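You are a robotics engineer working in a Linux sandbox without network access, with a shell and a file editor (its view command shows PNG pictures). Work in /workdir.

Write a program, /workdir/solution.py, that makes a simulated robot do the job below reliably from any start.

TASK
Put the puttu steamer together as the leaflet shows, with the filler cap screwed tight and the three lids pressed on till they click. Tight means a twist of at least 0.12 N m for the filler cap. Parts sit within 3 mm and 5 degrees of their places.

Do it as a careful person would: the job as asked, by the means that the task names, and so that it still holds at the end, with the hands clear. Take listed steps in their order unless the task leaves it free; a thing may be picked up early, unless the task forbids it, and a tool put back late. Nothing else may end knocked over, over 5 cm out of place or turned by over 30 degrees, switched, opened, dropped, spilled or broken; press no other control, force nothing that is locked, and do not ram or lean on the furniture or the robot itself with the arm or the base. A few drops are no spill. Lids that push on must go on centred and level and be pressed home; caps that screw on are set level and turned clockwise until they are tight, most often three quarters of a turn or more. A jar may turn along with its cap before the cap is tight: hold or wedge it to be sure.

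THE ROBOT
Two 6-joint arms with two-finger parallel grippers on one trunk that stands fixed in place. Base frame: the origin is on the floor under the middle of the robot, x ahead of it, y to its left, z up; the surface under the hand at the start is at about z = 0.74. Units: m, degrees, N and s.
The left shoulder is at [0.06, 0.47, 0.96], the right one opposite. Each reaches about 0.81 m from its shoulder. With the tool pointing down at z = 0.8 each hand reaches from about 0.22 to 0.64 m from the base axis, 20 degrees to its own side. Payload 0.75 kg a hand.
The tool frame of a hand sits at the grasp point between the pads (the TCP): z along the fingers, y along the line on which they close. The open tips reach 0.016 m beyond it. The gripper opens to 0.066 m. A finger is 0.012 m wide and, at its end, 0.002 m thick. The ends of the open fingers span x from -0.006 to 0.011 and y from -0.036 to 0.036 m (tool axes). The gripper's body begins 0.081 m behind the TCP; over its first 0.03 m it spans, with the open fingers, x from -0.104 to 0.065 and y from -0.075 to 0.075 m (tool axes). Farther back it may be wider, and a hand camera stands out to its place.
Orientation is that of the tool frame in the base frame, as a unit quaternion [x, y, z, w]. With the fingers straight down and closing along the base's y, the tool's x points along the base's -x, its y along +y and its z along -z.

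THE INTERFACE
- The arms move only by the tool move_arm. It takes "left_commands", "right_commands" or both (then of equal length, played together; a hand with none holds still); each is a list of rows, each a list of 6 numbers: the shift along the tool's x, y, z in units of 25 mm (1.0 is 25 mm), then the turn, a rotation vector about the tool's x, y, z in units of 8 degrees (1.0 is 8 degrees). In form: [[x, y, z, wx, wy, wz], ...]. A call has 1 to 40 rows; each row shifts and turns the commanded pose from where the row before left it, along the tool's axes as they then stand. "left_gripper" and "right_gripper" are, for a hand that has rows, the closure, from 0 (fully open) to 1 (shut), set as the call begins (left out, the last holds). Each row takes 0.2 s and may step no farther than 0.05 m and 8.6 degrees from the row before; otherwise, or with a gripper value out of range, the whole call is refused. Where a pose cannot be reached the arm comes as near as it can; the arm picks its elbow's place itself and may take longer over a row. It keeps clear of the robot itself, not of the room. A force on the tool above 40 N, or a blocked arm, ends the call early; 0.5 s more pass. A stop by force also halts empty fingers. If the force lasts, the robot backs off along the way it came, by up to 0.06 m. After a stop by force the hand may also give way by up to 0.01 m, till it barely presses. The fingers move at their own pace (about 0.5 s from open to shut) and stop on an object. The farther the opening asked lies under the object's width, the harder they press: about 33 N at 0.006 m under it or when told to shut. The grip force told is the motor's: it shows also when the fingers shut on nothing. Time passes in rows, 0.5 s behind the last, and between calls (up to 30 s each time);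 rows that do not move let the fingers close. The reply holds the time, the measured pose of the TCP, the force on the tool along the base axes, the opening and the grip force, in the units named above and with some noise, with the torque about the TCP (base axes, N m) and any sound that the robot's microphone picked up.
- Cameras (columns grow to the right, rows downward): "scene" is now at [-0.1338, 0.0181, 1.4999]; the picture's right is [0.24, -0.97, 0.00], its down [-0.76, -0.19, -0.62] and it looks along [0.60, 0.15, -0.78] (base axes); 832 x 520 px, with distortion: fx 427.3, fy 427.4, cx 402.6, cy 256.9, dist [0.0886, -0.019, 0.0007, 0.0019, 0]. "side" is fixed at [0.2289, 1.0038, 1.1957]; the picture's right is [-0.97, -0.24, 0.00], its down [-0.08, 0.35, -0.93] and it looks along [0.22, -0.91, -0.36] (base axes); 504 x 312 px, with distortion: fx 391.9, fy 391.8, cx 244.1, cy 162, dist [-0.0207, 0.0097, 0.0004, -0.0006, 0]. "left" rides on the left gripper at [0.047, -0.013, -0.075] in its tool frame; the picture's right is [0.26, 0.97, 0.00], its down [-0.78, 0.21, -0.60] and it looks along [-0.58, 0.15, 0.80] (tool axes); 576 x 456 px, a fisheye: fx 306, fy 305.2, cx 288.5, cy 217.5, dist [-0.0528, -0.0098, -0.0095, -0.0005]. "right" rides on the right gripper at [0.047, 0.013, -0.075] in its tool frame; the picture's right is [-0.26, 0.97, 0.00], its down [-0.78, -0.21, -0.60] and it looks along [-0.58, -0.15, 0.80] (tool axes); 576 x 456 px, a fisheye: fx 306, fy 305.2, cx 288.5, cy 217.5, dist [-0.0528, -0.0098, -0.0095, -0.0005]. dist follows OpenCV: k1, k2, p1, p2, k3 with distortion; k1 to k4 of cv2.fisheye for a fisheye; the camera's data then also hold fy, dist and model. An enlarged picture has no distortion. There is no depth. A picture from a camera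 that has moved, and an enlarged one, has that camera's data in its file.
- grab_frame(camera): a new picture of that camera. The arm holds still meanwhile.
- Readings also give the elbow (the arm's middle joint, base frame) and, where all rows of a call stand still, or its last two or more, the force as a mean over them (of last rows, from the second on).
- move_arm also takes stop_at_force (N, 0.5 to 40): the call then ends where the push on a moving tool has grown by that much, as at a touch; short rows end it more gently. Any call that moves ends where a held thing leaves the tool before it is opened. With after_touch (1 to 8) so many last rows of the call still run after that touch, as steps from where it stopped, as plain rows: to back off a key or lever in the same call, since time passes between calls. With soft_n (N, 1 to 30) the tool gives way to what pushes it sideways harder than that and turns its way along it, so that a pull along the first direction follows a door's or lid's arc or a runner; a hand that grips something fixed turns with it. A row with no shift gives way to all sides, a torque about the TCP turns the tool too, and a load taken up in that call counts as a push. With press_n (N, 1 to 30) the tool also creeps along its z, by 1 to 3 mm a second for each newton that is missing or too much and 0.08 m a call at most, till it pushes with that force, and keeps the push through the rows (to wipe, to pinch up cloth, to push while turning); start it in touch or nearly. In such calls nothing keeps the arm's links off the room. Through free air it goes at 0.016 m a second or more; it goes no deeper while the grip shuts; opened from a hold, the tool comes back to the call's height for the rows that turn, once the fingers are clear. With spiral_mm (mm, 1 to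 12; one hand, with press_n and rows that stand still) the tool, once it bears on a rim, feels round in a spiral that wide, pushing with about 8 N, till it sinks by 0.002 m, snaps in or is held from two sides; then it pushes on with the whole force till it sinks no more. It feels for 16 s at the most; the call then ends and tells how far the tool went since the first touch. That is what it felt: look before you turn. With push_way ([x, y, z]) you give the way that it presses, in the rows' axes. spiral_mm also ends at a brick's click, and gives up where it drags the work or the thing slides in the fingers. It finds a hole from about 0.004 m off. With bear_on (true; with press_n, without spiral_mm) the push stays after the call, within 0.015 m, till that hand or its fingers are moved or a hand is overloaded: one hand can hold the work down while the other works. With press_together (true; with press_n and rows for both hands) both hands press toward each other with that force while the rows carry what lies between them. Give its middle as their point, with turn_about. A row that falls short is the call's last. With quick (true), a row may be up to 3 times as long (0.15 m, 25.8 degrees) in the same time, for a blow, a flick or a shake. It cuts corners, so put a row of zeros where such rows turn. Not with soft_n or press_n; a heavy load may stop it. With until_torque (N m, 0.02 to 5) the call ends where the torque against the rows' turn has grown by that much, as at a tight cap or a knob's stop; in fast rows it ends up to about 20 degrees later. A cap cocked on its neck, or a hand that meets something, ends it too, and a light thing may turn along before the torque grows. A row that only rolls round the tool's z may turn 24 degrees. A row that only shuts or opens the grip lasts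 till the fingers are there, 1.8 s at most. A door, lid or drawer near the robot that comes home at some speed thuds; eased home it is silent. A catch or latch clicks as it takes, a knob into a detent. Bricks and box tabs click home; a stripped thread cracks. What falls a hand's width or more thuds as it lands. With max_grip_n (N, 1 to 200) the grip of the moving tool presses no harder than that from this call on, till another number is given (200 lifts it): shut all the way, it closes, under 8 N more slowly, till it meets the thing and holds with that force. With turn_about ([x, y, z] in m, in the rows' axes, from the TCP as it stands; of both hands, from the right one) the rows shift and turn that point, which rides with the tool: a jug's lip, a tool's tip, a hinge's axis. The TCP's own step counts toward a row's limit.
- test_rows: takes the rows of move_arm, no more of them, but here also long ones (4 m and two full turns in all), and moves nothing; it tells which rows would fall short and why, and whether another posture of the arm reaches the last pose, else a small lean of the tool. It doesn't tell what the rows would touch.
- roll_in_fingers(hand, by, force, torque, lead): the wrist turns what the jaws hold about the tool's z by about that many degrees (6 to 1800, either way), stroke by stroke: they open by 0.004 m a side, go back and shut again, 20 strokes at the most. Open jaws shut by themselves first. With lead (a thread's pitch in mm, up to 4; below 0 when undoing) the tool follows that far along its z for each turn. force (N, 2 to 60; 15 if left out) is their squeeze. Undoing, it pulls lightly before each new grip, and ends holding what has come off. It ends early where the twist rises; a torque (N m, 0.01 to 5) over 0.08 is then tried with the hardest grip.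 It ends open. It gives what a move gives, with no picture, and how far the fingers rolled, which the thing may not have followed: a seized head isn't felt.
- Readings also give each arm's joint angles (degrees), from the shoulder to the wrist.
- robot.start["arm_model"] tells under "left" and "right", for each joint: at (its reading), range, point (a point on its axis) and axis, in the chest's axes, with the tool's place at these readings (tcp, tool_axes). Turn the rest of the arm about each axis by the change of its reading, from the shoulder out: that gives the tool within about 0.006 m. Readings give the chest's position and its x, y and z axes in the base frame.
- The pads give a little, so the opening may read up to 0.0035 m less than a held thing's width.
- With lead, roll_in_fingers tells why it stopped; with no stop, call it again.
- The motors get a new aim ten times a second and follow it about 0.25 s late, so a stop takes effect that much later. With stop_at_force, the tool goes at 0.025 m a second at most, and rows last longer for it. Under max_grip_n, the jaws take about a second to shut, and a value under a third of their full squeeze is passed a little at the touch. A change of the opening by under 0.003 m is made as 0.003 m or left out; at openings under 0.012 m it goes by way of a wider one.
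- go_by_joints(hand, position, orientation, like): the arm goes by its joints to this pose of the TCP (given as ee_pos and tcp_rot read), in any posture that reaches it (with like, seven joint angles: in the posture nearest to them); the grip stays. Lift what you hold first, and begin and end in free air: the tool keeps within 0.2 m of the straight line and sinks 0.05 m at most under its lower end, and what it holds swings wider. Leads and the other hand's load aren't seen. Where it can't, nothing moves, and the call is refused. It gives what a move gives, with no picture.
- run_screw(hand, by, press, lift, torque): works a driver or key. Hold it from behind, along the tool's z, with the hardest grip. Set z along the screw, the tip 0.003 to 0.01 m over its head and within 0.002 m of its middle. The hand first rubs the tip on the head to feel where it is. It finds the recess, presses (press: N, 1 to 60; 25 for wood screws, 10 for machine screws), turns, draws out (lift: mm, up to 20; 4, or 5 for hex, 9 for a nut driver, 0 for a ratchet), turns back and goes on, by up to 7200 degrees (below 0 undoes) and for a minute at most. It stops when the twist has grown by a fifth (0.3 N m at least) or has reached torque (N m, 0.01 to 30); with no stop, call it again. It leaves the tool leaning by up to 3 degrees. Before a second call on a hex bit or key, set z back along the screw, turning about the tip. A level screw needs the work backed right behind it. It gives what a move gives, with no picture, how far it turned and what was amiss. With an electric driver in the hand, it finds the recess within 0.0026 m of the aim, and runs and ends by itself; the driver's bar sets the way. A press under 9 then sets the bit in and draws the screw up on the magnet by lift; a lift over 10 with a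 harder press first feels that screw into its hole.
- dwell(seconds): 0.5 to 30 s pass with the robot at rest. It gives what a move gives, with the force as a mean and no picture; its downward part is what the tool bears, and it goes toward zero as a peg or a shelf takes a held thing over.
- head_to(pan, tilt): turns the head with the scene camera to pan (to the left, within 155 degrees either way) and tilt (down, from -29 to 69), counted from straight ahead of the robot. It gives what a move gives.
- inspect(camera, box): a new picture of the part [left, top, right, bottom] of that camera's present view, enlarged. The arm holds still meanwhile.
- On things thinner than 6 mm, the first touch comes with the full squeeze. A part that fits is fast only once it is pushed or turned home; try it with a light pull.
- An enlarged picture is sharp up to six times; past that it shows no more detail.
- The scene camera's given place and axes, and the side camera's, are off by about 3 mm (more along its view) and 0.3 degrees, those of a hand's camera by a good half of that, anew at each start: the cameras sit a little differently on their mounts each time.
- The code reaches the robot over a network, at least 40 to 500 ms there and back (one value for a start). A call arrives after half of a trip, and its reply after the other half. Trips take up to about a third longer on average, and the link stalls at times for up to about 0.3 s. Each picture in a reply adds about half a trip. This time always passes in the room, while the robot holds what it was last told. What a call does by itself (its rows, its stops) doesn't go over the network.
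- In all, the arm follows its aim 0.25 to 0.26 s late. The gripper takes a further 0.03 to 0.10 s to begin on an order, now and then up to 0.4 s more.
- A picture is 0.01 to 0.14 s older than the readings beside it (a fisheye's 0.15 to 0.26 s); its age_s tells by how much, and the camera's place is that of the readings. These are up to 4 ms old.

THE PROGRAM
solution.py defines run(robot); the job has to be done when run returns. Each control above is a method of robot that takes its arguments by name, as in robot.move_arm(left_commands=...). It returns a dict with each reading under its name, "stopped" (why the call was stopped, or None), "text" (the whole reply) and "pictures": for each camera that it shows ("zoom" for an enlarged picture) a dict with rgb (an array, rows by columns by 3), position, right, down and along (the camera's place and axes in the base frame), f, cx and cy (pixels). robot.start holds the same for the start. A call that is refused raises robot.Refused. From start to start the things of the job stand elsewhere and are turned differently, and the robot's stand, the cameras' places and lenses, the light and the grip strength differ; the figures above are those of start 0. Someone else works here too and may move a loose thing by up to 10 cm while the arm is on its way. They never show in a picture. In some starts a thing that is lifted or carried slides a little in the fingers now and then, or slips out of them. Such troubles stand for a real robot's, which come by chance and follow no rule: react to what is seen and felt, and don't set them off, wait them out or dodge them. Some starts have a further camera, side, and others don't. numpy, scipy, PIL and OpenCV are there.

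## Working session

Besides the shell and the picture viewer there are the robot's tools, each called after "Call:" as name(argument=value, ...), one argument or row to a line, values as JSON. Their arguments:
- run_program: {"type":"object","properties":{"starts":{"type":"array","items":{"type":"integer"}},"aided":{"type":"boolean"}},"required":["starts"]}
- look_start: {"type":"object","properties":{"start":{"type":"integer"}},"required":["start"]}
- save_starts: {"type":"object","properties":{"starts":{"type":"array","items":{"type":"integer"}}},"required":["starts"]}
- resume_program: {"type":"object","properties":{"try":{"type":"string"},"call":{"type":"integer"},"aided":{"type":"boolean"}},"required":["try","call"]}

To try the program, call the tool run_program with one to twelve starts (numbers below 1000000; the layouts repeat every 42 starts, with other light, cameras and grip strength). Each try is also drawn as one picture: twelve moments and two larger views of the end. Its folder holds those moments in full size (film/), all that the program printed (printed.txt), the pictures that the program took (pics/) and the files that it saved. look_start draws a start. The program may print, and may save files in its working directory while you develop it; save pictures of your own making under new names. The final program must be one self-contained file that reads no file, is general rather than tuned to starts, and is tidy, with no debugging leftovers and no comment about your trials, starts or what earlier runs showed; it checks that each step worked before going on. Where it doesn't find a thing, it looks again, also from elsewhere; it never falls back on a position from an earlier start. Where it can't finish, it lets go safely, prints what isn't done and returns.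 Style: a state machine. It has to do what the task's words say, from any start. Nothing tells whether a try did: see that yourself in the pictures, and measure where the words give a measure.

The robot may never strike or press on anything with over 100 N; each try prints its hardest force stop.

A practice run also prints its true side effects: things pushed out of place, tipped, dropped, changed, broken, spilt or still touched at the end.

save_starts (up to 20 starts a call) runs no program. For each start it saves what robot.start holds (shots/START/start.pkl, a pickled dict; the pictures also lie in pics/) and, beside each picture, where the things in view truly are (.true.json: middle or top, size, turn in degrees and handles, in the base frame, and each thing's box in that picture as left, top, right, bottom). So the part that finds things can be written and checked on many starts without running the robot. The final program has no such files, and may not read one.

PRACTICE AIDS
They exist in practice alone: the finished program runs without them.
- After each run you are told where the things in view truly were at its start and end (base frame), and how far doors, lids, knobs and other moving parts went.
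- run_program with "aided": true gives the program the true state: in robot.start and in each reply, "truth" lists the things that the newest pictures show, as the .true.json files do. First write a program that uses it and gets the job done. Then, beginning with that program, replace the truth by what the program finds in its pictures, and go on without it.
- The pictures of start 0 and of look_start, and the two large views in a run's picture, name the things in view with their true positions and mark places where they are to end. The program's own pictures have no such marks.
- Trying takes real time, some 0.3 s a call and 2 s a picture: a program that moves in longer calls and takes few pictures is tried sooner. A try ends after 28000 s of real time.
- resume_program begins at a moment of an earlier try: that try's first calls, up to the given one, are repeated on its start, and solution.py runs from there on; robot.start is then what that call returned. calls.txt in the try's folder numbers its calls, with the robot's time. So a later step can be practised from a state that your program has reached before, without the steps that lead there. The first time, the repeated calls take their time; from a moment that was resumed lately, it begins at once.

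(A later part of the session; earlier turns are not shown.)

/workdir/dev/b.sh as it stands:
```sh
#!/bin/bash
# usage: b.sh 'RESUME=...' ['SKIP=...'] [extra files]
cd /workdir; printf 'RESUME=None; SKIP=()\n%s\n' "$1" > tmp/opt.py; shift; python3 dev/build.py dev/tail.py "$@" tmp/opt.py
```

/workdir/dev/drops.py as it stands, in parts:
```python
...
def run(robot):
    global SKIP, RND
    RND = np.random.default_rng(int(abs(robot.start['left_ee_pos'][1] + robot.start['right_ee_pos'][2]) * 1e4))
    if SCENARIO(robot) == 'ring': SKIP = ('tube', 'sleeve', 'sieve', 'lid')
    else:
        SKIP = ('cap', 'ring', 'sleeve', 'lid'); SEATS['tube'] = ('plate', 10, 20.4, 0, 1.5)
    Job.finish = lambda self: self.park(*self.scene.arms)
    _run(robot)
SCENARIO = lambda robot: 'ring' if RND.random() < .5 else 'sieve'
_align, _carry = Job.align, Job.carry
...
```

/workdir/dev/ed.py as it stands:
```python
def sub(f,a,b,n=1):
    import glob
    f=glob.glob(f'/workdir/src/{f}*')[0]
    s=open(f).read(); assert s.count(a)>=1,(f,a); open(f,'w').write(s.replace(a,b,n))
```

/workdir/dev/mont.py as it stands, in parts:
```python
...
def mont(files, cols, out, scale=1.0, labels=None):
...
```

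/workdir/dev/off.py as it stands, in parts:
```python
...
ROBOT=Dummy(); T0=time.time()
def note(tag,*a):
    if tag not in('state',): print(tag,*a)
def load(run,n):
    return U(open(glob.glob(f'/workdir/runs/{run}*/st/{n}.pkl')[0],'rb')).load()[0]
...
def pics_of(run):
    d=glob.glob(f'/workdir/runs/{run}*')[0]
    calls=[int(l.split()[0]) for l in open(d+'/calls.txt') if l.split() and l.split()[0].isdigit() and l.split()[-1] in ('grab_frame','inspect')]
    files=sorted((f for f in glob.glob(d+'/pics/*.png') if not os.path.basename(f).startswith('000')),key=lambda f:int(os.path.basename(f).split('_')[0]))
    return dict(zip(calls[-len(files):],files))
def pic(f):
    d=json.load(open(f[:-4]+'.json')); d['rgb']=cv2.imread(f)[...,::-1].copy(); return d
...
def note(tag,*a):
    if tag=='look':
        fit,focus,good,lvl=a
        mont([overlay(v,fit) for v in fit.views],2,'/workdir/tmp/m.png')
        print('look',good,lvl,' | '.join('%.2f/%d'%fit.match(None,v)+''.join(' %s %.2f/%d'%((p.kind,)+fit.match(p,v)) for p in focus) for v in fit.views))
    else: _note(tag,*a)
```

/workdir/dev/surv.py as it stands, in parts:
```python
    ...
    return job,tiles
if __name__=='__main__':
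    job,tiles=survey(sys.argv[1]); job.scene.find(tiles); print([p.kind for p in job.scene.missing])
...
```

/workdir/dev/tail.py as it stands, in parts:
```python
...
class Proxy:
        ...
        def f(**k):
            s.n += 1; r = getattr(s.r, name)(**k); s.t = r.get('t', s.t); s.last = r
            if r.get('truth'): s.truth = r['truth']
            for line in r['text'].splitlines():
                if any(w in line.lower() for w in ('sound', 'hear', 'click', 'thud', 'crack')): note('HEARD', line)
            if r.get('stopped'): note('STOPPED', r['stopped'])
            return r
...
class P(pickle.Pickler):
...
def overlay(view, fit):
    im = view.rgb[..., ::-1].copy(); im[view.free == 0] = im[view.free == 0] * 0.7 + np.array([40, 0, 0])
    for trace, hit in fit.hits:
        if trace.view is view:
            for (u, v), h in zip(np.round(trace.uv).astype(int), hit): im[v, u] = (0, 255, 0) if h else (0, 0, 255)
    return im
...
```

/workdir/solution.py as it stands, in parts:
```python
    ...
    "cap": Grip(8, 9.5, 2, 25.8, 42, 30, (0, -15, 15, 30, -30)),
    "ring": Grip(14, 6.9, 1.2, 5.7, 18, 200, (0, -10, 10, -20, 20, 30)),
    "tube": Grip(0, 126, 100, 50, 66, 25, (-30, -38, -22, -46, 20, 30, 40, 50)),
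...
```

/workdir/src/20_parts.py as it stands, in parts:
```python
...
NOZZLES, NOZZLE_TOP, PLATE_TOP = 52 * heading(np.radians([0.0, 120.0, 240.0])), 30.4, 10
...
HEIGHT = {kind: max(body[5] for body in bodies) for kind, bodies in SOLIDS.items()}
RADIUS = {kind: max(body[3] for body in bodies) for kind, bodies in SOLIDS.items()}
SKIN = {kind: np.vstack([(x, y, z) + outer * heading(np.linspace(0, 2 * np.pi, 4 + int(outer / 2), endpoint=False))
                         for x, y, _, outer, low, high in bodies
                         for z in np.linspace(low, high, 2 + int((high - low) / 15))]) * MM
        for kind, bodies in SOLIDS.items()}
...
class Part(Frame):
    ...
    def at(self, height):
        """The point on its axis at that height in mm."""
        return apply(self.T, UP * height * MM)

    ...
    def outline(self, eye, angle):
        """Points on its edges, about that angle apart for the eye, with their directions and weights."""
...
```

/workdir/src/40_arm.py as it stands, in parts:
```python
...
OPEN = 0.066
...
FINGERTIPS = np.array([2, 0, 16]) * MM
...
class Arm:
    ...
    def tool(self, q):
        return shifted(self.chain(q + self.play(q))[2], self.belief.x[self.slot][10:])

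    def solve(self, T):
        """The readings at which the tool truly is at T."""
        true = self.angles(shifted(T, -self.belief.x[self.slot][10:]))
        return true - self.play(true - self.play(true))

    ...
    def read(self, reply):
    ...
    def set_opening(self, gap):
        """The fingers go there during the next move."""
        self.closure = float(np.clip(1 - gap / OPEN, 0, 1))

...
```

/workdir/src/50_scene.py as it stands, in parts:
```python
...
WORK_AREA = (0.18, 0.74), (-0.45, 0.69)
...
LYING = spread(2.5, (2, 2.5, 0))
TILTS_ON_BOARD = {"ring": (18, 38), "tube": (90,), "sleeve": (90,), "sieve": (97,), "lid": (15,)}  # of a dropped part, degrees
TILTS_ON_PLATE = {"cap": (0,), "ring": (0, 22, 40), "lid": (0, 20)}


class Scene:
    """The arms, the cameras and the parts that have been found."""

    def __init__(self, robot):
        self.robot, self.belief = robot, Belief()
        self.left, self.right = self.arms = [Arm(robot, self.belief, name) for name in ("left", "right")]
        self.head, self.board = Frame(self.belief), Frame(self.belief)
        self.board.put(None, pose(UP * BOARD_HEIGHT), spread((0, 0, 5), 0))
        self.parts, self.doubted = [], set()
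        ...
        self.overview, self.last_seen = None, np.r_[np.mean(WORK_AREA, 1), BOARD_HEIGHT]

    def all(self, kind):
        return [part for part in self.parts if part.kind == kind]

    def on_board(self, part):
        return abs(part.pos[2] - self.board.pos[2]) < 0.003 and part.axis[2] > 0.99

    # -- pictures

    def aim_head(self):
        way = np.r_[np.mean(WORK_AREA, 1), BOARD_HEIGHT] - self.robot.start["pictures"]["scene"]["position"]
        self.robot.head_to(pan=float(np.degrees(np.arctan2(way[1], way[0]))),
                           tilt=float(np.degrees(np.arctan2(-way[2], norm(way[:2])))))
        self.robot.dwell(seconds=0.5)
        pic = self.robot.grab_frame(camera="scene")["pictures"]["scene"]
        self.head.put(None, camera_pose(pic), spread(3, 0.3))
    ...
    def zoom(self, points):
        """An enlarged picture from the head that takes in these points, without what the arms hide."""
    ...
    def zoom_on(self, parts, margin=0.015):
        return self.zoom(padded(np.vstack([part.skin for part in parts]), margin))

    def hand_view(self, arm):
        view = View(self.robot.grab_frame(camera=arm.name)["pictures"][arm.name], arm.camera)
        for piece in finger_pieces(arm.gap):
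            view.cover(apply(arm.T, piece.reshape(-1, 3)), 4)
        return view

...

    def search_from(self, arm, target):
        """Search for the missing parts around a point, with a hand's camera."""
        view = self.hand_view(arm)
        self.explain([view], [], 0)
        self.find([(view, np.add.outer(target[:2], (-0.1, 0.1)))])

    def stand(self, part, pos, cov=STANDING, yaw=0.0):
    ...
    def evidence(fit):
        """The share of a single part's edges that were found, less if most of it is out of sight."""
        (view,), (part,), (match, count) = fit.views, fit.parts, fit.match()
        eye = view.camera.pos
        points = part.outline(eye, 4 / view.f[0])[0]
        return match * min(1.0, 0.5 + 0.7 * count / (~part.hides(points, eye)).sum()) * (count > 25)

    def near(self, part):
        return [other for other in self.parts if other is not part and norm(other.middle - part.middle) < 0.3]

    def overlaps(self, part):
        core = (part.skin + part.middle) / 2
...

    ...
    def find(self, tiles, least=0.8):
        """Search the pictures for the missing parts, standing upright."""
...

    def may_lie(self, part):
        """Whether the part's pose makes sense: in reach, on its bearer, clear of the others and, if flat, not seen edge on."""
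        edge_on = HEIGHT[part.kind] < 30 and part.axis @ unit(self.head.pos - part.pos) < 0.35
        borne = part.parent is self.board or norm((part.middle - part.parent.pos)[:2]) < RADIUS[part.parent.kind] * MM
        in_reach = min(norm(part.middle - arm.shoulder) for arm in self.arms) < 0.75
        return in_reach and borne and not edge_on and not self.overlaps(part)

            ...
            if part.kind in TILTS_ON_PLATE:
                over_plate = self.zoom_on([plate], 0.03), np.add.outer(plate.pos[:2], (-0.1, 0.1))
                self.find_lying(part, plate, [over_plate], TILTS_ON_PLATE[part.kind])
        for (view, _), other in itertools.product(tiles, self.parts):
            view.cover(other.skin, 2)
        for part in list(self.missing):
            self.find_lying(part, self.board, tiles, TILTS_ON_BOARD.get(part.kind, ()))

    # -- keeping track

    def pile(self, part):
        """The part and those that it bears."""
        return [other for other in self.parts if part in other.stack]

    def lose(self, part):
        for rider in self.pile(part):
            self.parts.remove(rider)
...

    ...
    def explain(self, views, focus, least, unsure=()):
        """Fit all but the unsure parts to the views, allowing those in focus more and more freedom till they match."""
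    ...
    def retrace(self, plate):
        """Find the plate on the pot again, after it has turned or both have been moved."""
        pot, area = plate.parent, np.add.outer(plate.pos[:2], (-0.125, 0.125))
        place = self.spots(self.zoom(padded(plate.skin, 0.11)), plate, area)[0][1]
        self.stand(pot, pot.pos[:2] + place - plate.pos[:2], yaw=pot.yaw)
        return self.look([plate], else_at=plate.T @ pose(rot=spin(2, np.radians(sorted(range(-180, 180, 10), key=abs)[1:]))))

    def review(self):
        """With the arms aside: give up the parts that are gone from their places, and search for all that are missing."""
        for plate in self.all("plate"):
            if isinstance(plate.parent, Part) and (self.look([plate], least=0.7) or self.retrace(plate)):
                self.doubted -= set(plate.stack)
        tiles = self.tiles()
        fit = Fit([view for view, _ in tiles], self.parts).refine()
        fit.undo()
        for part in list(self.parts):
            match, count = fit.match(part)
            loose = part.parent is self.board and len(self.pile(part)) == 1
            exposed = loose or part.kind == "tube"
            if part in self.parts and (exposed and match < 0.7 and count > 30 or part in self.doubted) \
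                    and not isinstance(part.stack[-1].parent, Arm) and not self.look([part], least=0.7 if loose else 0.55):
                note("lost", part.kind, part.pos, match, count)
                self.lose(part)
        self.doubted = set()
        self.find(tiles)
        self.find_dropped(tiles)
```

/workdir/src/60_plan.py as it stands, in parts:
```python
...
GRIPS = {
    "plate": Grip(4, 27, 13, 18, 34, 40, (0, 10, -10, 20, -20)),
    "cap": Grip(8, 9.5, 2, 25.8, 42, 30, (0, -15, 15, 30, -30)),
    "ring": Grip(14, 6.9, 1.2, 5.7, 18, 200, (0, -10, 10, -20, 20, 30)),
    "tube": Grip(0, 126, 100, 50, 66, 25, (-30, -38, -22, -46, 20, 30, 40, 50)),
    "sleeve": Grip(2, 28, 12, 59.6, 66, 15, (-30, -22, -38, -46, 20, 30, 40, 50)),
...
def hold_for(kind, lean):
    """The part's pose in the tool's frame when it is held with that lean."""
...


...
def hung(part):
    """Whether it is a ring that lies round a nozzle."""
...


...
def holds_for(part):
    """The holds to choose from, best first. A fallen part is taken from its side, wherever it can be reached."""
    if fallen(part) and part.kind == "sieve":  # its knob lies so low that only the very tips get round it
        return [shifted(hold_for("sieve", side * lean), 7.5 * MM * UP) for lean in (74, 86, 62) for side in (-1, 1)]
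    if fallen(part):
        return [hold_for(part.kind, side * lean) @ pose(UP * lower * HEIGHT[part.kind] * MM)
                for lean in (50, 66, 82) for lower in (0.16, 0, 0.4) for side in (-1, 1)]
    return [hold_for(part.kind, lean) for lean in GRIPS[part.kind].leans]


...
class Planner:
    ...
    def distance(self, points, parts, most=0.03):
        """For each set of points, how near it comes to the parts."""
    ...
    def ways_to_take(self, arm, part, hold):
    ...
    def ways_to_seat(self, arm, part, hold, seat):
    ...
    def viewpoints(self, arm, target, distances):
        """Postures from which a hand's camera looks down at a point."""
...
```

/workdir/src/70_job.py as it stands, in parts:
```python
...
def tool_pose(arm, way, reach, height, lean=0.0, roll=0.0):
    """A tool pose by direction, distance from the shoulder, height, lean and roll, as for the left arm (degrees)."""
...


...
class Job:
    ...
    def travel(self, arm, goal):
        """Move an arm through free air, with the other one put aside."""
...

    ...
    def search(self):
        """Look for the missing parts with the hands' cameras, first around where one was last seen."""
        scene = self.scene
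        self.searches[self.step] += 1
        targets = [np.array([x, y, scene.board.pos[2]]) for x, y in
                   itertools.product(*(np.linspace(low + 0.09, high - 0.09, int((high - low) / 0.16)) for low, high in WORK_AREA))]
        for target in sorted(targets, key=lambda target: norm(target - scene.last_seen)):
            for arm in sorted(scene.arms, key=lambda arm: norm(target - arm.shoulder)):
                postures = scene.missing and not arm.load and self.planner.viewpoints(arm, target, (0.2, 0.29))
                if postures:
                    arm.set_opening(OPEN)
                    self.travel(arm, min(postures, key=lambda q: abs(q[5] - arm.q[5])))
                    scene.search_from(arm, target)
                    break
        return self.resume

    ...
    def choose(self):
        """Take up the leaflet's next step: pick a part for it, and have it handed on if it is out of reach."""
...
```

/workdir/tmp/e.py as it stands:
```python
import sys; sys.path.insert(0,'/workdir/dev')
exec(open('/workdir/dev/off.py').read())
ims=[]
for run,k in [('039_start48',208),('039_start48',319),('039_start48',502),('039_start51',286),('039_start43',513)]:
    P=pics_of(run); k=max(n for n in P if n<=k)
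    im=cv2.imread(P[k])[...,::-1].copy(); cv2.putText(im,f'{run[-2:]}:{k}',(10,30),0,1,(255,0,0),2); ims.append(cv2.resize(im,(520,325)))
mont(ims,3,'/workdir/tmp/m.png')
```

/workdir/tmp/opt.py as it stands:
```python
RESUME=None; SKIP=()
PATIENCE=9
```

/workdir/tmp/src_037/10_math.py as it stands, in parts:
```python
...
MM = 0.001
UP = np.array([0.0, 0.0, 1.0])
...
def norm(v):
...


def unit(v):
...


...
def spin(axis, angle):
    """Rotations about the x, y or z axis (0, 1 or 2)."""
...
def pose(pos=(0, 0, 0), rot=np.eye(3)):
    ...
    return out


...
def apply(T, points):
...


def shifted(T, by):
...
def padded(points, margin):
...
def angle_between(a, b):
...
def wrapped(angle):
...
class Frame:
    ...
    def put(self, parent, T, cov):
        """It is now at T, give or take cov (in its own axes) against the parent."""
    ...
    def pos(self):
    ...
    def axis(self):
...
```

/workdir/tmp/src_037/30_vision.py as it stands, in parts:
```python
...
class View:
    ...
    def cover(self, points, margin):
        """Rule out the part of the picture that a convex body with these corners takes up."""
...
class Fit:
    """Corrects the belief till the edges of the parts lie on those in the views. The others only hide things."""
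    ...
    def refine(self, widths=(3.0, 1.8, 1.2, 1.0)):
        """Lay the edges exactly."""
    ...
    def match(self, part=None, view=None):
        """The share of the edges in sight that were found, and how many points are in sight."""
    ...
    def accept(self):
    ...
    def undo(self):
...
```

```bash
cd /workdir; cp -r src tmp/src_039; python3 - <<'E'
import sys; sys.path.insert(0,'dev')
from ed import sub
sub('50','''TILTS_ON_PLATE = {"cap": (0,), "ring": (0, 22, 40), "lid": (0, 20)}''','''TILTS_ON_PLATE = {"cap": (0,), "ring": (0, 20, 35, 50, 65), "lid": (0, 20, 40)}''')
s=open('src/50_scene.py').read()
a=s.index('    def may_lie'); b=s.index('    # -- keeping track')
s=s[:a]+'''    def may_lie(self, part, view):
        """Whether the part's pose makes sense: in reach, on its bearer, clear of the others and, if flat, not seen edge on."""
        edge_on = HEIGHT[part.kind] < 30 and part.axis @ unit(view.camera.pos - part.pos) < 0.25
        borne = part.parent is self.board or norm((part.middle - part.parent.pos)[:2]) < RADIUS[part.parent.kind] * MM
        in_reach = min(norm(part.middle - arm.shoulder) for arm in self.arms) < 0.75
        return in_reach and borne and not edge_on and not self.overlaps(part)

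    def bed(self, part, view):
        """Raise the part along its line of sight till it no longer cuts into the others."""
        T, sight, others = part.T, view.camera.pos - part.middle, self.near(part)
        poses = shifted(T, np.arange(0, 0.03, 0.004)[:, None] * sight / sight[2])
        cuts = np.min([other.distance(apply(poses, SKIN[part.kind])).min(1) for other in others] + [np.zeros(len(poses))], 0)
        part.put(part.parent, poses[np.argmax(cuts > -0.003)], LYING)

    def find_lying(self, part, bearer, tiles, tilts, least=0.8):
        """Search the pictures for a missing part that lies on the bearer with one of these tilts, perhaps against something."""
        floor = bearer.pos[2] if bearer is self.board else bearer.at(PLATE_TOP)[2]
        rolls = part.kind in ("tube", "sleeve")
        spots, tried, fits = [], [], []
        for tilt in tilts:
            for yaw in range(0, 180 if rolls else 360, 6 if tilt > 80 else 15 if tilt > 30 else 30 if tilt else 360):
                rot = spin(2, np.radians(yaw)) @ spin(1, np.radians(tilt))
                lying = pose(UP * (floor - (SKIN[part.kind] @ rot[2]).min()), rot)
                part.put(bearer, lying, LYING)
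                spots += [(score, shifted(lying, np.r_[place, 0]), view)
                          for view, area in tiles for score, place in self.spots(view, part, area, 4)]
        for score, T, view in sorted(spots, key=lambda spot: -spot[0])[:500]:
            part.put(bearer, T, LYING)
            if len(tried) == 14 or sum(norm(part.middle - other) < 0.02 for other in tried) > (not rolls) * 2:
                continue
            middle = part.middle
            self.bed(part, view)
            if self.may_lie(part, view):
                tried.append(middle)
                for way_round in [part.T] + [part.T @ pose(UP * HEIGHT[part.kind] * MM, spin(0, np.pi))] * rolls:
                    part.put(bearer, way_round, 16 * LYING)
                    fit = Fit([view], [part], self.near(part)).search(10, 6000).refine()
                    fits.append((self.evidence(fit) * self.may_lie(part, view), part.T, view))
                    note("fallen", score, part.middle / MM, part.axis, self.evidence(fit), fit.match()[1])
                    fit.undo()
        for _, T, view in sorted(fits, key=lambda fit: -fit[0])[:3]:
            part.put(bearer, T, 4 * LYING)
            view = view if view.fisheye else self.zoom_on([part], 0.03)
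            fit = Fit([view], [part], self.near(part)).search(10, 6000).refine()
            note("fallen!", part.middle / MM, part.axis, self.evidence(fit), fit.match()[1])
            if self.evidence(fit) > least and self.may_lie(part, view):
                fit.accept()
                self.missing.remove(part)
                return self.parts.append(part)
            fit.undo()

    def find_dropped(self, tiles, bearer):
        """Search for the missing parts in the ways that they may lie on the board or the plate after a fall."""
        if bearer is self.board:
            for (view, _), other in itertools.product(tiles, self.parts):
                view.cover(other.skin, 2)
        for part in list(self.missing):
            self.find_lying(part, bearer, tiles, (TILTS_ON_BOARD if bearer is self.board else TILTS_ON_PLATE).get(part.kind, ()))

'''+s[b:]
open('src/50_scene.py','w').write(s)
sub('50','''        self.find(tiles)
        self.find_dropped(tiles)
''','''        self.find(tiles)
        for plate in self.all("plate") if self.missing else ():
            self.find_dropped([(self.zoom_on([plate], 0.03), around(plate.pos))], plate)
        self.find_dropped(tiles, self.board)
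''')
sub('50','''    def search_from(self, arm, target):
        """Search for the missing parts around a point, with a hand's camera."""
        view = self.hand_view(arm)
        self.explain([view], [], 0)
        self.find([(view, np.add.outer(target[:2], (-0.1, 0.1)))])
''','''    def search_from(self, arm, target, bearer):
        """Search for the missing parts around a point of the board or the plate, with a hand's camera."""
        view = self.hand_view(arm)
        self.explain([view], [], 0)
        self.find([(view, around(target))])
        self.find_dropped([(view, around(target))], bearer)
''')
sub('50','''        pot, area = plate.parent, np.add.outer(plate.pos[:2], (-0.125, 0.125))
        place = self.spots(self.zoom(padded(plate.skin, 0.11)), plate, area)[0][1]
''','''        pot, place = plate.parent, self.spots(self.zoom(padded(plate.skin, 0.11)), plate, around(plate.pos, 0.125))[0][1]
''')
sub('50','''class Scene:''','''def around(point, reach=0.1):
    """The ranges of x and y near a point."""
    return np.add.outer(point[:2], (-reach, reach))


class Scene:''')
sub('70','''        targets = [np.array([x, y, scene.board.pos[2]]) for x, y in
                   itertools.product(*(np.linspace(low + 0.09, high - 0.09, int((high - low) / 0.16)) for low, high in WORK_AREA))]
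        for target in sorted(targets, key=lambda target: norm(target - scene.last_seen)):
            for arm in sorted(scene.arms, key=lambda arm: norm(target - arm.shoulder)):
                postures = scene.missing and not arm.load and self.planner.viewpoints(arm, target, (0.2, 0.29))
                if postures:
                    arm.set_opening(OPEN)
                    self.travel(arm, min(postures, key=lambda q: abs(q[5] - arm.q[5])))
                    scene.search_from(arm, target)
                    break
''','''        targets = [(np.array([x, y, scene.board.pos[2]]), scene.board, (0.2, 0.29)) for x, y in
                   itertools.product(*(np.linspace(low + 0.09, high - 0.09, int((high - low) / 0.16)) for low, high in WORK_AREA))]
        targets += [(plate.at(PLATE_TOP), plate, (0.13, 0.2)) for plate in scene.all("plate")] * 2
        for target, bearer, distances in sorted(targets, key=lambda target: norm(target[0] - scene.last_seen)):
            for arm in sorted(scene.arms, key=lambda arm: norm(target - arm.shoulder)):
                postures = scene.missing and not arm.load and self.planner.viewpoints(arm, target, distances)
                if postures:
                    arm.set_opening(OPEN)
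                    self.travel(arm, (min if bearer is scene.board else max)(postures, key=lambda q: abs(wrapped(q[5] - arm.q[5]))))
                    scene.search_from(arm, target, bearer)
                    break
''')
E
cat src/10_math.py | sed -n 1,100p
cat > dev/onplate.py <<'E'
exec(open('/workdir/dev/off.py').read())
def case(run,st,k,quiet=True):
    global note
    job=load(run,st); sc=job.scene; P=pics_of(run); p=pic(P[k]); plate=sc.all('plate')[0]
    if not sc.missing:
        sc.lose(job.part)
    part=sc.missing[-1]; sc.missing=[part]
    ROBOT.inspect=ROBOT.grab_frame=lambda **kw:{'pictures':{'zoom':p,'left':p}}
    hand='left' in P[k]
    if not hand:
        for arm in sc.arms: arm.q=arm.solve(tool_pose(arm,25,0.27,1.07,0,60)); arm.known=None,None
    view=sc.hand_view(sc.left) if hand else sc.zoom_on([plate],0.03)
    keep=note
    if quiet: note=lambda tag,*a: print(' ',tag,*[round(x,2) if isinstance(x,float) else x for x in a]) if tag=='fallen!' else None
    sc.explain([view],[],0)
    t=time.time(); sc.find_dropped([(view,around(plate.pos))],plate); note=keep
    print(run,k,'FOUND' if not sc.missing else 'no',round(time.time()-t,1))
    fit=Fit([view],sc.parts).refine(); im=overlay(view,fit); cv2.putText(im,f'{run[-2:]}:{k}',(10,30),0,1,(0,0,255),2)
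    return im
if __name__=='__main__':
    ims=[case(*c) for c in [('039_start43',141,152),('039_start43',177,188),('039_start51',276,286),('039_start52',173,184),('039_start48',198,208),('039_start48',309,319)]]
    mont(ims,3,'/workdir/tmp/m.png',.62)
E
ls runs/039_start51/st runs/039_start52/st | sort -n | tr '\n' ' '; grep "state review" runs/039_start5[12]/log.txt | cut -c1-60
```

```text
"""Puts the puttu steamer together in the leaflet's order: plate, filler cap, rings, tubes, sleeves, sieves, lids.

The parts are found by fitting their edges to the pictures of the head and the hands, and the same fits tell where the
hands truly are. The left arm mounts the parts; the right one hands on those that are out of its reach.
The state machine is the class Job.
"""
import itertools
from collections import Counter, namedtuple

import cv2
import numpy as np
from scipy.ndimage import minimum_filter1d
from scipy.sparse.csgraph import dijkstra
from scipy.spatial.transform import Rotation

MM = 0.001
UP = np.array([0.0, 0.0, 1.0])


class Trouble(Exception):
    """A step didn't work out; remedy is the state to go on with, if one is known."""

    def __init__(self, what, remedy=None):
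        super().__init__(what)
        self.remedy = remedy


# ---------------------------------------------------------------- rigid motions (4 x 4 matrices)

def norm(v):
    return np.linalg.norm(v, axis=-1)


def unit(v):
    return v / np.maximum(norm(v), 1e-12)[..., None]


def heading(angle):
    return np.stack([np.cos(angle), np.sin(angle), 0 * angle], -1)


def turn(rotvec):
    return cv2.Rodrigues(np.asarray(rotvec, float))[0]


def rotvec(rot):
    return Rotation.from_matrix(rot).as_rotvec()


def spin(axis, angle):
    """Rotations about the x, y or z axis (0, 1 or 2)."""
    i, j = (axis + 1) % 3, (axis + 2) % 3
    out = np.zeros(np.shape(angle) + (3, 3))
    out[..., axis, axis] = 1
    out[..., i, i] = out[..., j, j] = np.cos(angle)
    out[..., j, i] = np.sin(angle)
    out[..., i, j] = -np.sin(angle)
    return out


def pose(pos=(0, 0, 0), rot=np.eye(3)):
    out = np.zeros(np.broadcast_shapes(np.shape(pos)[:-1], np.shape(rot)[:-2]) + (4, 4))
    out[..., :3, :3], out[..., :3, 3], out[..., 3, 3] = rot, pos, 1
    return out


def inverse(T):
    return pose(-T[:3, :3].T @ T[:3, 3], T[:3, :3].T)


def apply(T, points):
    if T.ndim > 2:
        return points @ np.swapaxes(T[:, :3, :3], 1, 2) + T[:, None, :3, 3]
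    return np.asarray(points) @ T[:3, :3].T + T[:3, 3]


def shifted(T, by):
    return pose(T[..., :3, 3] + by, T[..., :3, :3])


def padded(points, margin):
    return (points[:, None] + margin * np.vstack([np.eye(3), -np.eye(3)])).reshape(-1, 3)


def twist_between(A, B):
    """The shift and the turn, in the outer axes, that take A onto B."""
    return np.r_[B[:3, 3] - A[:3, 3], rotvec(B[:3, :3] @ A[:3, :3].T)]


def carried(twists, lever):
    """Twists (in columns), told about a point that lies by lever from where they were told."""
    return np.vstack([twists[:3] + np.cross(twists[3:], lever, axis=0), twists[3:]])


def swing(a, b):
    """The shortest rotation that takes the direction a to b."""
    axis = np.cross(a, b)
    return turn(unit(axis) * np.arctan2(norm(axis), a @ b))


 0.pkl 0.pkl runs/039_start51/st: runs/039_start52/st: 38.pkl 38.pkl 41.pkl 41.pkl 43.pkl 44.pkl 46.pkl 50.pkl 51.pkl 52.pkl 52.pkl 55.pkl 55.pkl 57.pkl 58.pkl 60.pkl 60.pkl 63.pkl 64.pkl 65.pkl 65.pkl 66.pkl 67.pkl 70.pkl 70.pkl 71.pkl 72.pkl 72.pkl 74.pkl 75.pkl 78.pkl 81.pkl 81.pkl 83.pkl 88.pkl 90.pkl 91.pkl 91.pkl 93.pkl 99.pkl 100.pkl 101.pkl 102.pkl 108.pkl 109.pkl 110.pkl 113.pkl 115.pkl 118.pkl 118.pkl 120.pkl 122.pkl 124.pkl 127.pkl 127.pkl 128.pkl 129.pkl 131.pkl 133.pkl 135.pkl 137.pkl 138.pkl 139.pkl 141.pkl 142.pkl 143.pkl 144.pkl 147.pkl 151.pkl 153.pkl 155.pkl 156.pkl 157.pkl 158.pkl 161.pkl 162.pkl 163.pkl 164.pkl 165.pkl 167.pkl 167.pkl 169.pkl 171.pkl 173.pkl 173.pkl 177.pkl 179.pkl 182.pkl 185.pkl 187.pkl 190.pkl 190.pkl 193.pkl 197.pkl 199.pkl 202.pkl 205.pkl 207.pkl 210.pkl 211.pkl 215.pkl 217.pkl 219.pkl 221.pkl 223.pkl 225.pkl 227.pkl 239.pkl 242.pkl 245.pkl 247.pkl 250.pkl 254.pkl 258.pkl 260.pkl 263.pkl 268.pkl 270.pkl 273.pkl 276.pkl 277.pkl 280.pkl 286.pkl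 288.pkl 292.pkl 292.pkl 298.pkl 302.pkl 304.pkl 311.pkl 313.pkl 315.pkl 317.pkl 319.pkl 321.pkl 323.pkl 347.pkl 373.pkl 389.pkl 434.pkl 437.pkl 440.pkl 443.pkl 446.pkl 452.pkl 456.pkl 458.pkl 460.pkl 462.pkl 464.pkl 466.pkl 468.pkl 470.pkl 486.pkl 494.pkl 567.pkl 581.pkl 583.pkl 586.pkl 590.pkl 593.pkl 596.pkl 597.pkl 597.pkl 599.pkl 604.pkl 607.pkl 610.pkl 611.pkl 613.pkl 614.pkl 616.pkl 621.pkl 624.pkl 625.pkl 626.pkl 629.pkl 630.pkl 632.pkl 637.pkl 639.pkl 640.pkl 643.pkl 646.pkl 647.pkl 649.pkl 651.pkl 653.pkl 667.pkl 675.pkl 681.pkl runs/039_start51/log.txt: 143  283.5 state review [('ring', 
runs/039_start51/log.txt: 227  466.2 state review [('ring', 
runs/039_start51/log.txt: 276  560.0 state review [('ring', 
runs/039_start51/log.txt: 373  720.6 state review [('ring', 
runs/039_start51/log.txt: 470  882.3 state review [('ring', 
runs/039_start51/log.txt: 567 1043.8 state review [('ring', 
runs/039_start51/log.txt: 583 1048.3 state review [('ring', 
runs/039_start51/log.txt: 597 1048.3 state review [('ring', 
runs/039_start51/log.txt: 611 1048.3 state review [('ring', 
runs/039_start51/log.txt: 625 1048.3 state review [('ring', 
runs/039_start51/log.txt: 639 1048.3 state review [('ring', 
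runs/039_start51/log.txt: 653 1048.3 state review [('ring', 
runs/039_start51/log.txt: 667 1048.3 state review [('ring', 
runs/039_start51/log.txt: 681 1048.3 state review [('ring', 
runs/039_start52/log.txt:  43   63.7 state review [('plate',
runs/039_start52/log.txt: 173  323.7 state review [('ring', 
runs/039_start52/log.txt: 323  603.9 state review [('ring', 
runs/039_start52/log.txt: 468  886.3 state review [('ring', 
runs/039_start52/log.txt: 651 1229.2 state review [('ring', 
runs/039_start52/log.txt: 675 1233.6 state review [('ring', 
```

```bash
cd /workdir; cat > tmp/e.py <<'E'
exec(open('/workdir/dev/onplate.py').read().split("if __name__")[0])
ims=[case(*c) for c in [('039_start43',141,152),('039_start43',177,188),('039_start51',276,286),('039_start52',173,184),('039_start48',198,208),('039_start48',309,319),
 ('039_start43',165,166),('039_start43',169,170),('039_start43',173,174),('039_start52',161,162),('039_start52',165,166),('039_start52',169,170)]]
mont(ims,3,'/workdir/tmp/m.png',.62)
E
python3 tmp/e.py
```

```text
  fallen! [539.7  218.75 853.57] [-0.05  0.47  0.88] 0.99 214
039_start43 152 FOUND 5.5
  fallen! [517.06 188.91 860.69] [-0.16 -0.94  0.3 ] 0.41 148
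  fallen! [450.61 203.15 872.4 ] [-0.2   0.32  0.93] 0.37 233
  fallen! [509.55 192.35 865.6 ] [ 0.04 -0.76  0.65] 0.35 172
039_start43 188 no 6.3
  fallen! [455.7  182.09 866.35] [-0.68 -0.64  0.35] 0.93 207
039_start51 286 FOUND 4.0
  fallen! [538.68 104.34 854.07] [0.44 0.22 0.87] 0.94 212
039_start52 184 FOUND 4.7
  fallen! [572.87 243.2  856.67] [-0.5  -0.15  0.85] 0.47 177
  fallen! [537.18 221.23 867.58] [-0.25  0.84  0.48] 0.48 183
  fallen! [572.35 243.06 857.19] [-0.48 -0.15  0.86] 0.47 177
039_start48 208 no 4.4
  fallen! [484.16 189.32 855.58] [-0.36  0.08  0.93] 0.97 229
039_start48 319 FOUND 3.8
  fallen! [490.12 214.57 862.82] [-0.18 -0.32  0.93] 0.72 74
  fallen! [490.2  213.96 860.37] [-0.18 -0.3   0.93] 0.69 72
  fallen! [490.2  213.96 860.37] [-0.18 -0.3   0.93] 0.69 72
039_start43 166 no 4.2
  fallen! [489.92 216.64 857.34] [0.33 0.69 0.65] 0.8 105
  fallen! [489.91 216.67 857.27] [0.33 0.69 0.65] 0.8 105
039_start43 170 FOUND 3.4
  fallen! [489.86 211.93 858.27] [ 0.1  -0.04  0.99] 0.73 143
  fallen! [489.88 211.97 858.35] [ 0.1  -0.05  0.99] 0.72 144
  fallen! [489.25 210.74 855.71] [0.21 0.15 0.97] 0.69 133
039_start43 174 no 4.0
  fallen! [534.42 104.1  855.3 ] [0.4  0.18 0.9 ] 0.89 158
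039_start52 162 FOUND 3.5
  fallen! [536.16 103.62 856.23] [0.44 0.22 0.87] 0.9 170
039_start52 166 FOUND 4.6
  fallen! [535.39 102.97 856.74] [0.43 0.22 0.87] 0.94 173
039_start52 170 FOUND 3.3
```

View /workdir/tmp/m.png

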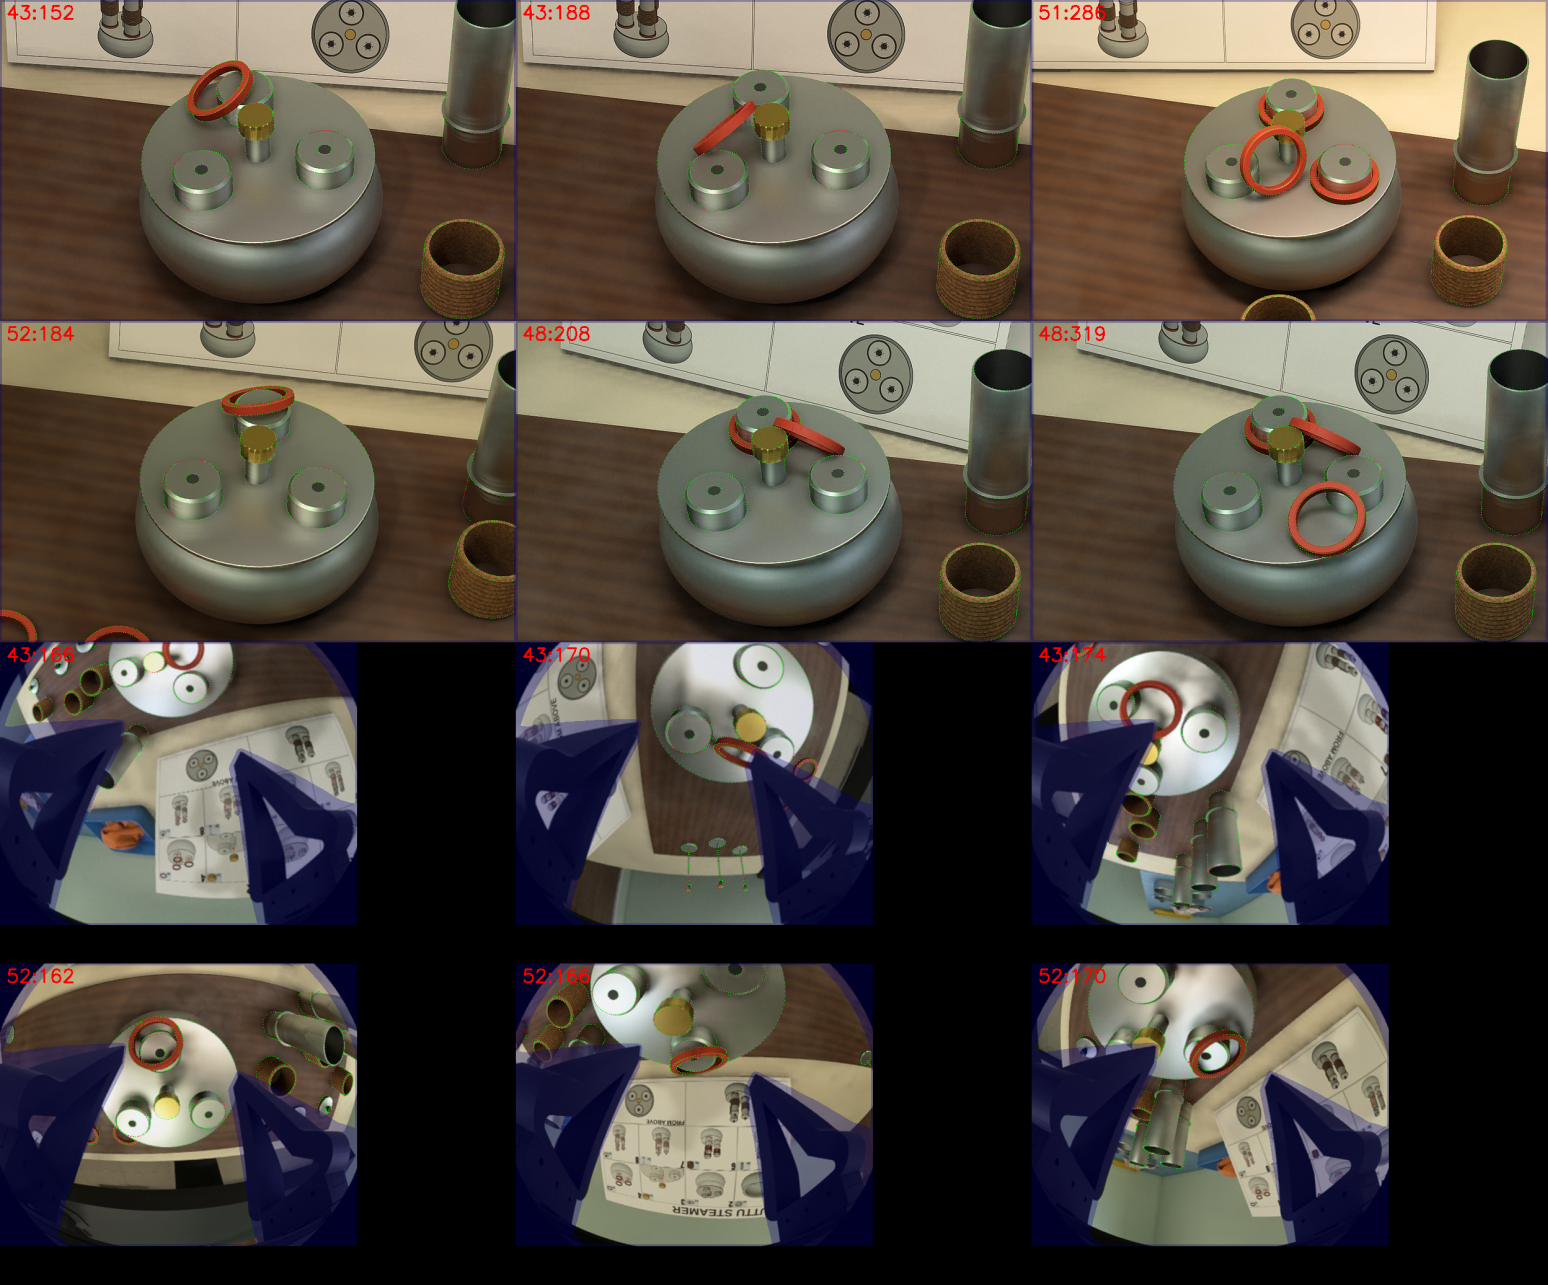

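```bash
cd /workdir; python3 - <<'E'
import sys; sys.path.insert(0,'dev')
from ed import sub
sub('50','''        view = self.hand_view(arm)
        self.explain([view], [], 0)
        self.find([(view, around(target))])
        self.find_dropped([(view, around(target))], bearer)
''','''        view, from_head = self.hand_view(arm), self.zoom(padded(target[None], 0.13))
        self.explain([view, from_head], [], 0)
        self.find([(view, around(target))])
        self.find_dropped([(view, around(target))], bearer, [from_head])
''')
sub('50','''        """The share of a single part's edges that were found, less if most of it is out of sight."""
        (view,), (part,), (match, count) = fit.views, fit.parts, fit.match()
        eye = view.camera.pos
        points = part.outline(eye, 4 / view.f[0])[0]
        return match * min(''','''        """The share of a single part's edges that were found, less if most of it is out of the first view's sight."""
        view, part = fit.views[0], fit.parts[0]
        eye, count = view.camera.pos, fit.match(part, view)[1]
        points = part.outline(eye, 4 / view.f[0])[0]
        return fit.match()[0] * min(''')
sub('50','def find_lying(self, part, bearer, tiles, tilts, least=0.8):','def find_lying(self, part, bearer, tiles, tilts, further, least=0.8):')
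sub('50','''                    fit = Fit([view], [part], self.near(part)).search(10, 6000).refine()
                    fits''','''                    fit = Fit([view, *further], [part], self.near(part)).search(10, 6000).refine()
                    fits''')
sub('50','''            view = view if view.fisheye else self.zoom_on([part], 0.03)
            fit = Fit([view], [part]''','''            view = view if further else self.zoom_on([part], 0.03)
            fit = Fit([view, *further], [part]''')
sub('50','''    def find_dropped(self, tiles, bearer):
        """Search for the missing parts in the ways that they may lie on the board or the plate after a fall."""
''','''    def find_dropped(self, tiles, bearer, further=()):
        """Search for the missing parts in the ways that they may lie on the board or the plate after a fall;
        what is found has to match the further views too."""
''')
sub('50','''.get(part.kind, ()))
''','''.get(part.kind, ()), further)
''')
sub('70','''scene.board, (0.2, 0.29)) for''','''scene.board) for''')
sub('70','''plate, (0.13, 0.2)) for''','''plate) for''')
sub('70','''for target, bearer, distances in''','''for target, bearer in''')
sub('70','''viewpoints(arm, target, distances)''','''viewpoints(arm, target, (0.2, 0.29))''')
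s=open('dev/onplate.py').read()
s=s.replace("""    sc.explain([view],[],0)
    t=time.time(); sc.find_dropped([(view,around(plate.pos))],plate)""","""    more=[]
    if hand: p=pic(P[k+1]); more=[sc.zoom_on([plate])]
    sc.explain([view]+more,[],0)
    t=time.time(); sc.find_dropped([(view,around(plate.pos))],plate,more)""")
open('dev/onplate.py','w').write(s)
E
cat > tmp/e.py <<'E'
exec(open('/workdir/dev/onplate.py').read().split("if __name__")[0])
ims=[case(*c) for c in [('039_start43',165,166),('039_start43',169,170),('039_start43',173,174),('039_start52',161,162),('039_start52',165,166),('039_start52',169,170)]]
mont(ims,3,'/workdir/tmp/m.png',.8)
E
python3 tmp/e.py
```

```text
  fallen! [539.66 200.68 840.14] [-0.54  0.35  0.76] 0.57 138
  fallen! [547.39 201.21 843.01] [ 0.15 -0.37  0.92] 0.42 170
  fallen! [549.44 196.13 837.44] [-0.05 -0.3   0.95] 0.39 91
039_start43 166 no 4.6
  fallen! [490.76 214.23 862.54] [0.34 0.69 0.64] 0.8 329
039_start43 170 FOUND 4.9
  fallen! [491.05 214.68 861.62] [0.34 0.69 0.64] 0.84 365
039_start43 174 FOUND 4.6
  fallen! [534.94 103.74 857.5 ] [0.44 0.22 0.87] 0.91 375
039_start52 162 FOUND 4.1
  fallen! [535.63 103.75 856.93] [0.44 0.22 0.87] 0.92 282
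039_start52 166 FOUND 5.5
  fallen! [534.91 103.77 857.7 ] [0.44 0.22 0.87] 0.92 388
039_start52 170 FOUND 4.4
```

```bash
cd /workdir; python3 - <<'E'
import sys; sys.path.insert(0,'dev')
from ed import sub
sub('50','tilts, further, least=0.8):','tilts, further):')
sub('50','if self.evidence(fit) > least and self.may_lie(part, view):','if self.evidence(fit) > 0.75 and self.may_lie(part, view):')
sub('60','''    return [hold_for(part.kind, lean) for lean in GRIPS[part.kind].leans]
''','''    steep = part.kind == "ring" and part.axis[2] < 0.9
    return [hold_for(part.kind, lean) for lean in GRIPS[part.kind].leans + (-30, -45, 45) * int(steep)]
''')
s=open('dev/onplate.py').read()
s=s.replace("    return im\n","    global JOB; JOB=job\n    return im\n")
open('dev/onplate.py','w').write(s)
E
cat > tmp/e.py <<'E'
exec(open('/workdir/dev/onplate.py').read().split("if __name__")[0])
for c in [('039_start43',141,152),('039_start43',173,174),('039_start51',276,286),('039_start52',173,184),('039_start48',309,319)]:
    case(*c); job=JOB; sc=job.scene; sc.missing=[]; sc.doubted=set(); sc.left.load=None
    part=sc.parts[-1]; print('hung',hung(part))
    for h in holds_for(part):
        w=job.planner.ways_to_take(sc.left,part,h); w2=job.planner.ways_to_seat(sc.left,part,h,job.seat)
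        print('   lean',round(np.degrees(np.arctan2(h[0,2],-h[2,2]))),[(round(x.cost,1),round(angle_between(sc.left.tool(x.q[0])[:3,2],-UP)),round((sc.left.tool(x.q[0])@np.r_[FINGERTIPS,1]-np.r_[part.middle,1])[2]*1000)) for x in w[:3]],[round(x.cost,1) for x in w2[:1]])
    try: st=job.choose(); print(st.__name__, job.mounting)
    except Trouble as t: print('T',t)
E
python3 tmp/e.py 2>&1 | sed 's/np.float64//g'
```

```text
  fallen! [539.7  218.75 853.57] [-0.05  0.47  0.88] 0.99 214
039_start43 152 FOUND 5.8
hung False
   lean 0 [((4.1), 28, -6), ((4.1), 28, -8), ((4.3), 28, -5)] [(1.7)]
   lean 10 [((3.8), 21, -6), ((3.9), 23, -8), ((4.2), 20, -4)] [(1.2)]
   lean -10 [((4.0), 21, -5), ((4.4), 22, -7), ((4.8), 37, -6)] [(1.5)]
   lean 20 [((4.3), 17, -6), ((4.3), 21, -8), ((4.5), 24, -9)] [(1.4)]
   lean -20 [((3.7), 19, -7), ((4.3), 15, -5), ((4.7), 22, -8)] [(1.6)]
   lean -30 [((4.2), 20, -7), ((4.6), 16, -5), ((5.2), 25, -8)] [(1.9)]
   lean 30 [((5.8), 29, 12), ((5.9), 33, 13), ((6.0), 25, 11)] [(2.4)]
   lean 45 [((8.1), 70, -4), ((8.4), 68, -6), ((8.6), 72, -2)] [(3.0)]
   lean -45 [((5.8), 25, -5), ((6.0), 29, -7), ((6.3), 21, -3)] [(3.6)]
plans [(5.9, 'left', array([0.54, 0.22, 0.85]), 0)]
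approach True
  fallen! [491.05 214.68 861.62] [0.34 0.69 0.64] 0.84 365
039_start43 174 FOUND 4.8
hung False
   lean 0 [((5.0), 51, -10), ((5.0), 51, 7), ((5.0), 51, 10)] [(1.8)]
   lean 10 [((4.7), 41, 5), ((4.7), 41, 8), ((4.8), 42, 11)] [(1.2)]
   lean -10 [((4.6), 42, 10), ((4.6), 41, 6), ((4.6), 43, 12)] [(1.5)]
   lean 20 [((4.4), 31, 5), ((4.5), 33, 8), ((4.7), 35, 11)] [(1.4)]
   lean -20 [((4.3), 32, 6), ((4.3), 34, 9), ((4.3), 31, 3)] [(1.6)]
   lean -30 [((4.4), 23, 6), ((4.4), 21, 3), ((4.4), 27, 9)] [(1.9)]
   lean 30 [((4.5), 22, 5), ((4.6), 25, 8), ((4.6), 21, 1)] [(2.4)]
   lean 45 [((5.3), 6, 1), ((5.3), 11, 4), ((5.4), 18, 8)] [(3.0)]
   lean -45 [((5.3), 6, -1), ((5.3), 8, 3), ((5.3), 14, 6)] [(3.6)]
plans [(6.4, 'left', array([0.49, 0.21, 0.86]), 10)]
approach True
  fallen! [455.7  182.09 866.35] [-0.68 -0.64  0.35] 0.93 207
039_start51 286 FOUND 4.1
hung False
   lean 0 [((6.6), 70, 23), ((6.6), 70, 24), ((6.6), 70, 24)] [(1.3)]
   lean 10 [((5.9), 62, 15), ((5.9), 63, 18), ((6.0), 65, 21)] [(1.4)]
   lean -10 [((6.8), 62, 16), ((6.9), 63, 19), ((6.9), 65, 21)] [(1.2)]
   lean 20 [((5.4), 53, 11), ((5.4), 55, 15), ((5.6), 58, 18)] [(1.4)]
   lean -20 [((6.9), 50, 0), ((7.3), 55, 15), ((7.4), 58, 18)] [(1.3)]
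   lean -30 [((6.9), 40, 0), ((7.9), 49, 15), ((8.3), 53, 18)] [(2.1)]
   lean 30 [((5.3), 45, 11), ((5.3), 42, 7), ((5.4), 48, 15)] [(2.0)]
   lean 45 [((5.8), 29, 7), ((5.8), 26, 3), ((5.9), 34, 11)] [(2.4)]
   lean -45 [((9.5), 48, 18), ((11.2), 55, 21), ((12.9), 62, 22)] [(3.3)]
plans [(8.1, 'left', array([0.46, 0.18, 0.87]), 10)]
approach True
  fallen! [538.68 104.34 854.07] [0.44 0.22 0.87] 0.94 212
039_start52 184 FOUND 4.9
hung False
   lean 0 [] []
   lean 10 [] [(5.0)]
   lean -10 [] [(1.7)]
   lean 20 [] [(1.3)]
   lean -20 [((6.9), 18, -7), ((7.3), 22, -8), ((7.4), 28, -10)] [(1.6)]
   lean -30 [((5.0), 37, -11), ((5.4), 41, -11), ((5.4), 33, -10)] [(1.8)]
   lean 30 [] [(2.2)]
   lean 45 [] []
   lean -45 [((6.8), 42, -10), ((7.2), 37, -9), ((7.2), 47, -10)] [(3.6)]
plans [(9.4, 'left', array([0.54, 0.1 , 0.85]), 30)]
approach True
  fallen! [484.16 189.32 855.58] [-0.36  0.08  0.93] 0.97 229
039_start48 319 FOUND 4.3
hung False
   lean 0 [((3.5), 22, 5), ((3.5), 22, 7), ((3.5), 22, 8)] [(2.1)]
   lean 10 [((3.5), 12, -1), ((3.5), 12, 1), ((3.5), 13, -3)] [(1.7)]
   lean -10 [((3.5), 27, 10), ((3.5), 26, 10), ((3.6), 25, 11)] [(1.2)]
   lean 20 [((3.7), 3, 2), ((3.7), 2, 0), ((3.7), 6, 4)] [(1.8)]
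   lean -20 [((3.7), 2, 2), ((3.7), 3, 0), ((3.7), 5, 3)] [(1.5)]
   lean -30 [((4.2), 8, 2), ((4.2), 9, 0), ((4.2), 10, 3)] [(2.0)]
plans [(5.7, 'left', array([0.49, 0.19, 0.85]), 0)]
approach True
```

```bash
cd /workdir; python3 - <<'E'
import sys; sys.path.insert(0,'dev')
from ed import sub
sub('60','''    steep = part.kind == "ring" and part.axis[2] < 0.9
    return [hold_for(part.kind, lean) for lean in GRIPS[part.kind].leans + (-30, -45, 45) * int(steep)]
''','''    return [hold_for(part.kind, lean) for lean in GRIPS[part.kind].leans]
''')
sub('60','(0, -10, 10, -20, 20, 30))','(0, -10, 10, -20, 20, 30, -30))')
s=open('dev/drops.py').read().replace("RND.random() < .5","RND.random() < 1.5")
open('dev/drops.py','w').write(s)
E
dev/b.sh "PATIENCE=9" dev/drops.py; python3 -c "import ast;ast.parse(open('solution.py').read())"
```

```text
2212 lines
```

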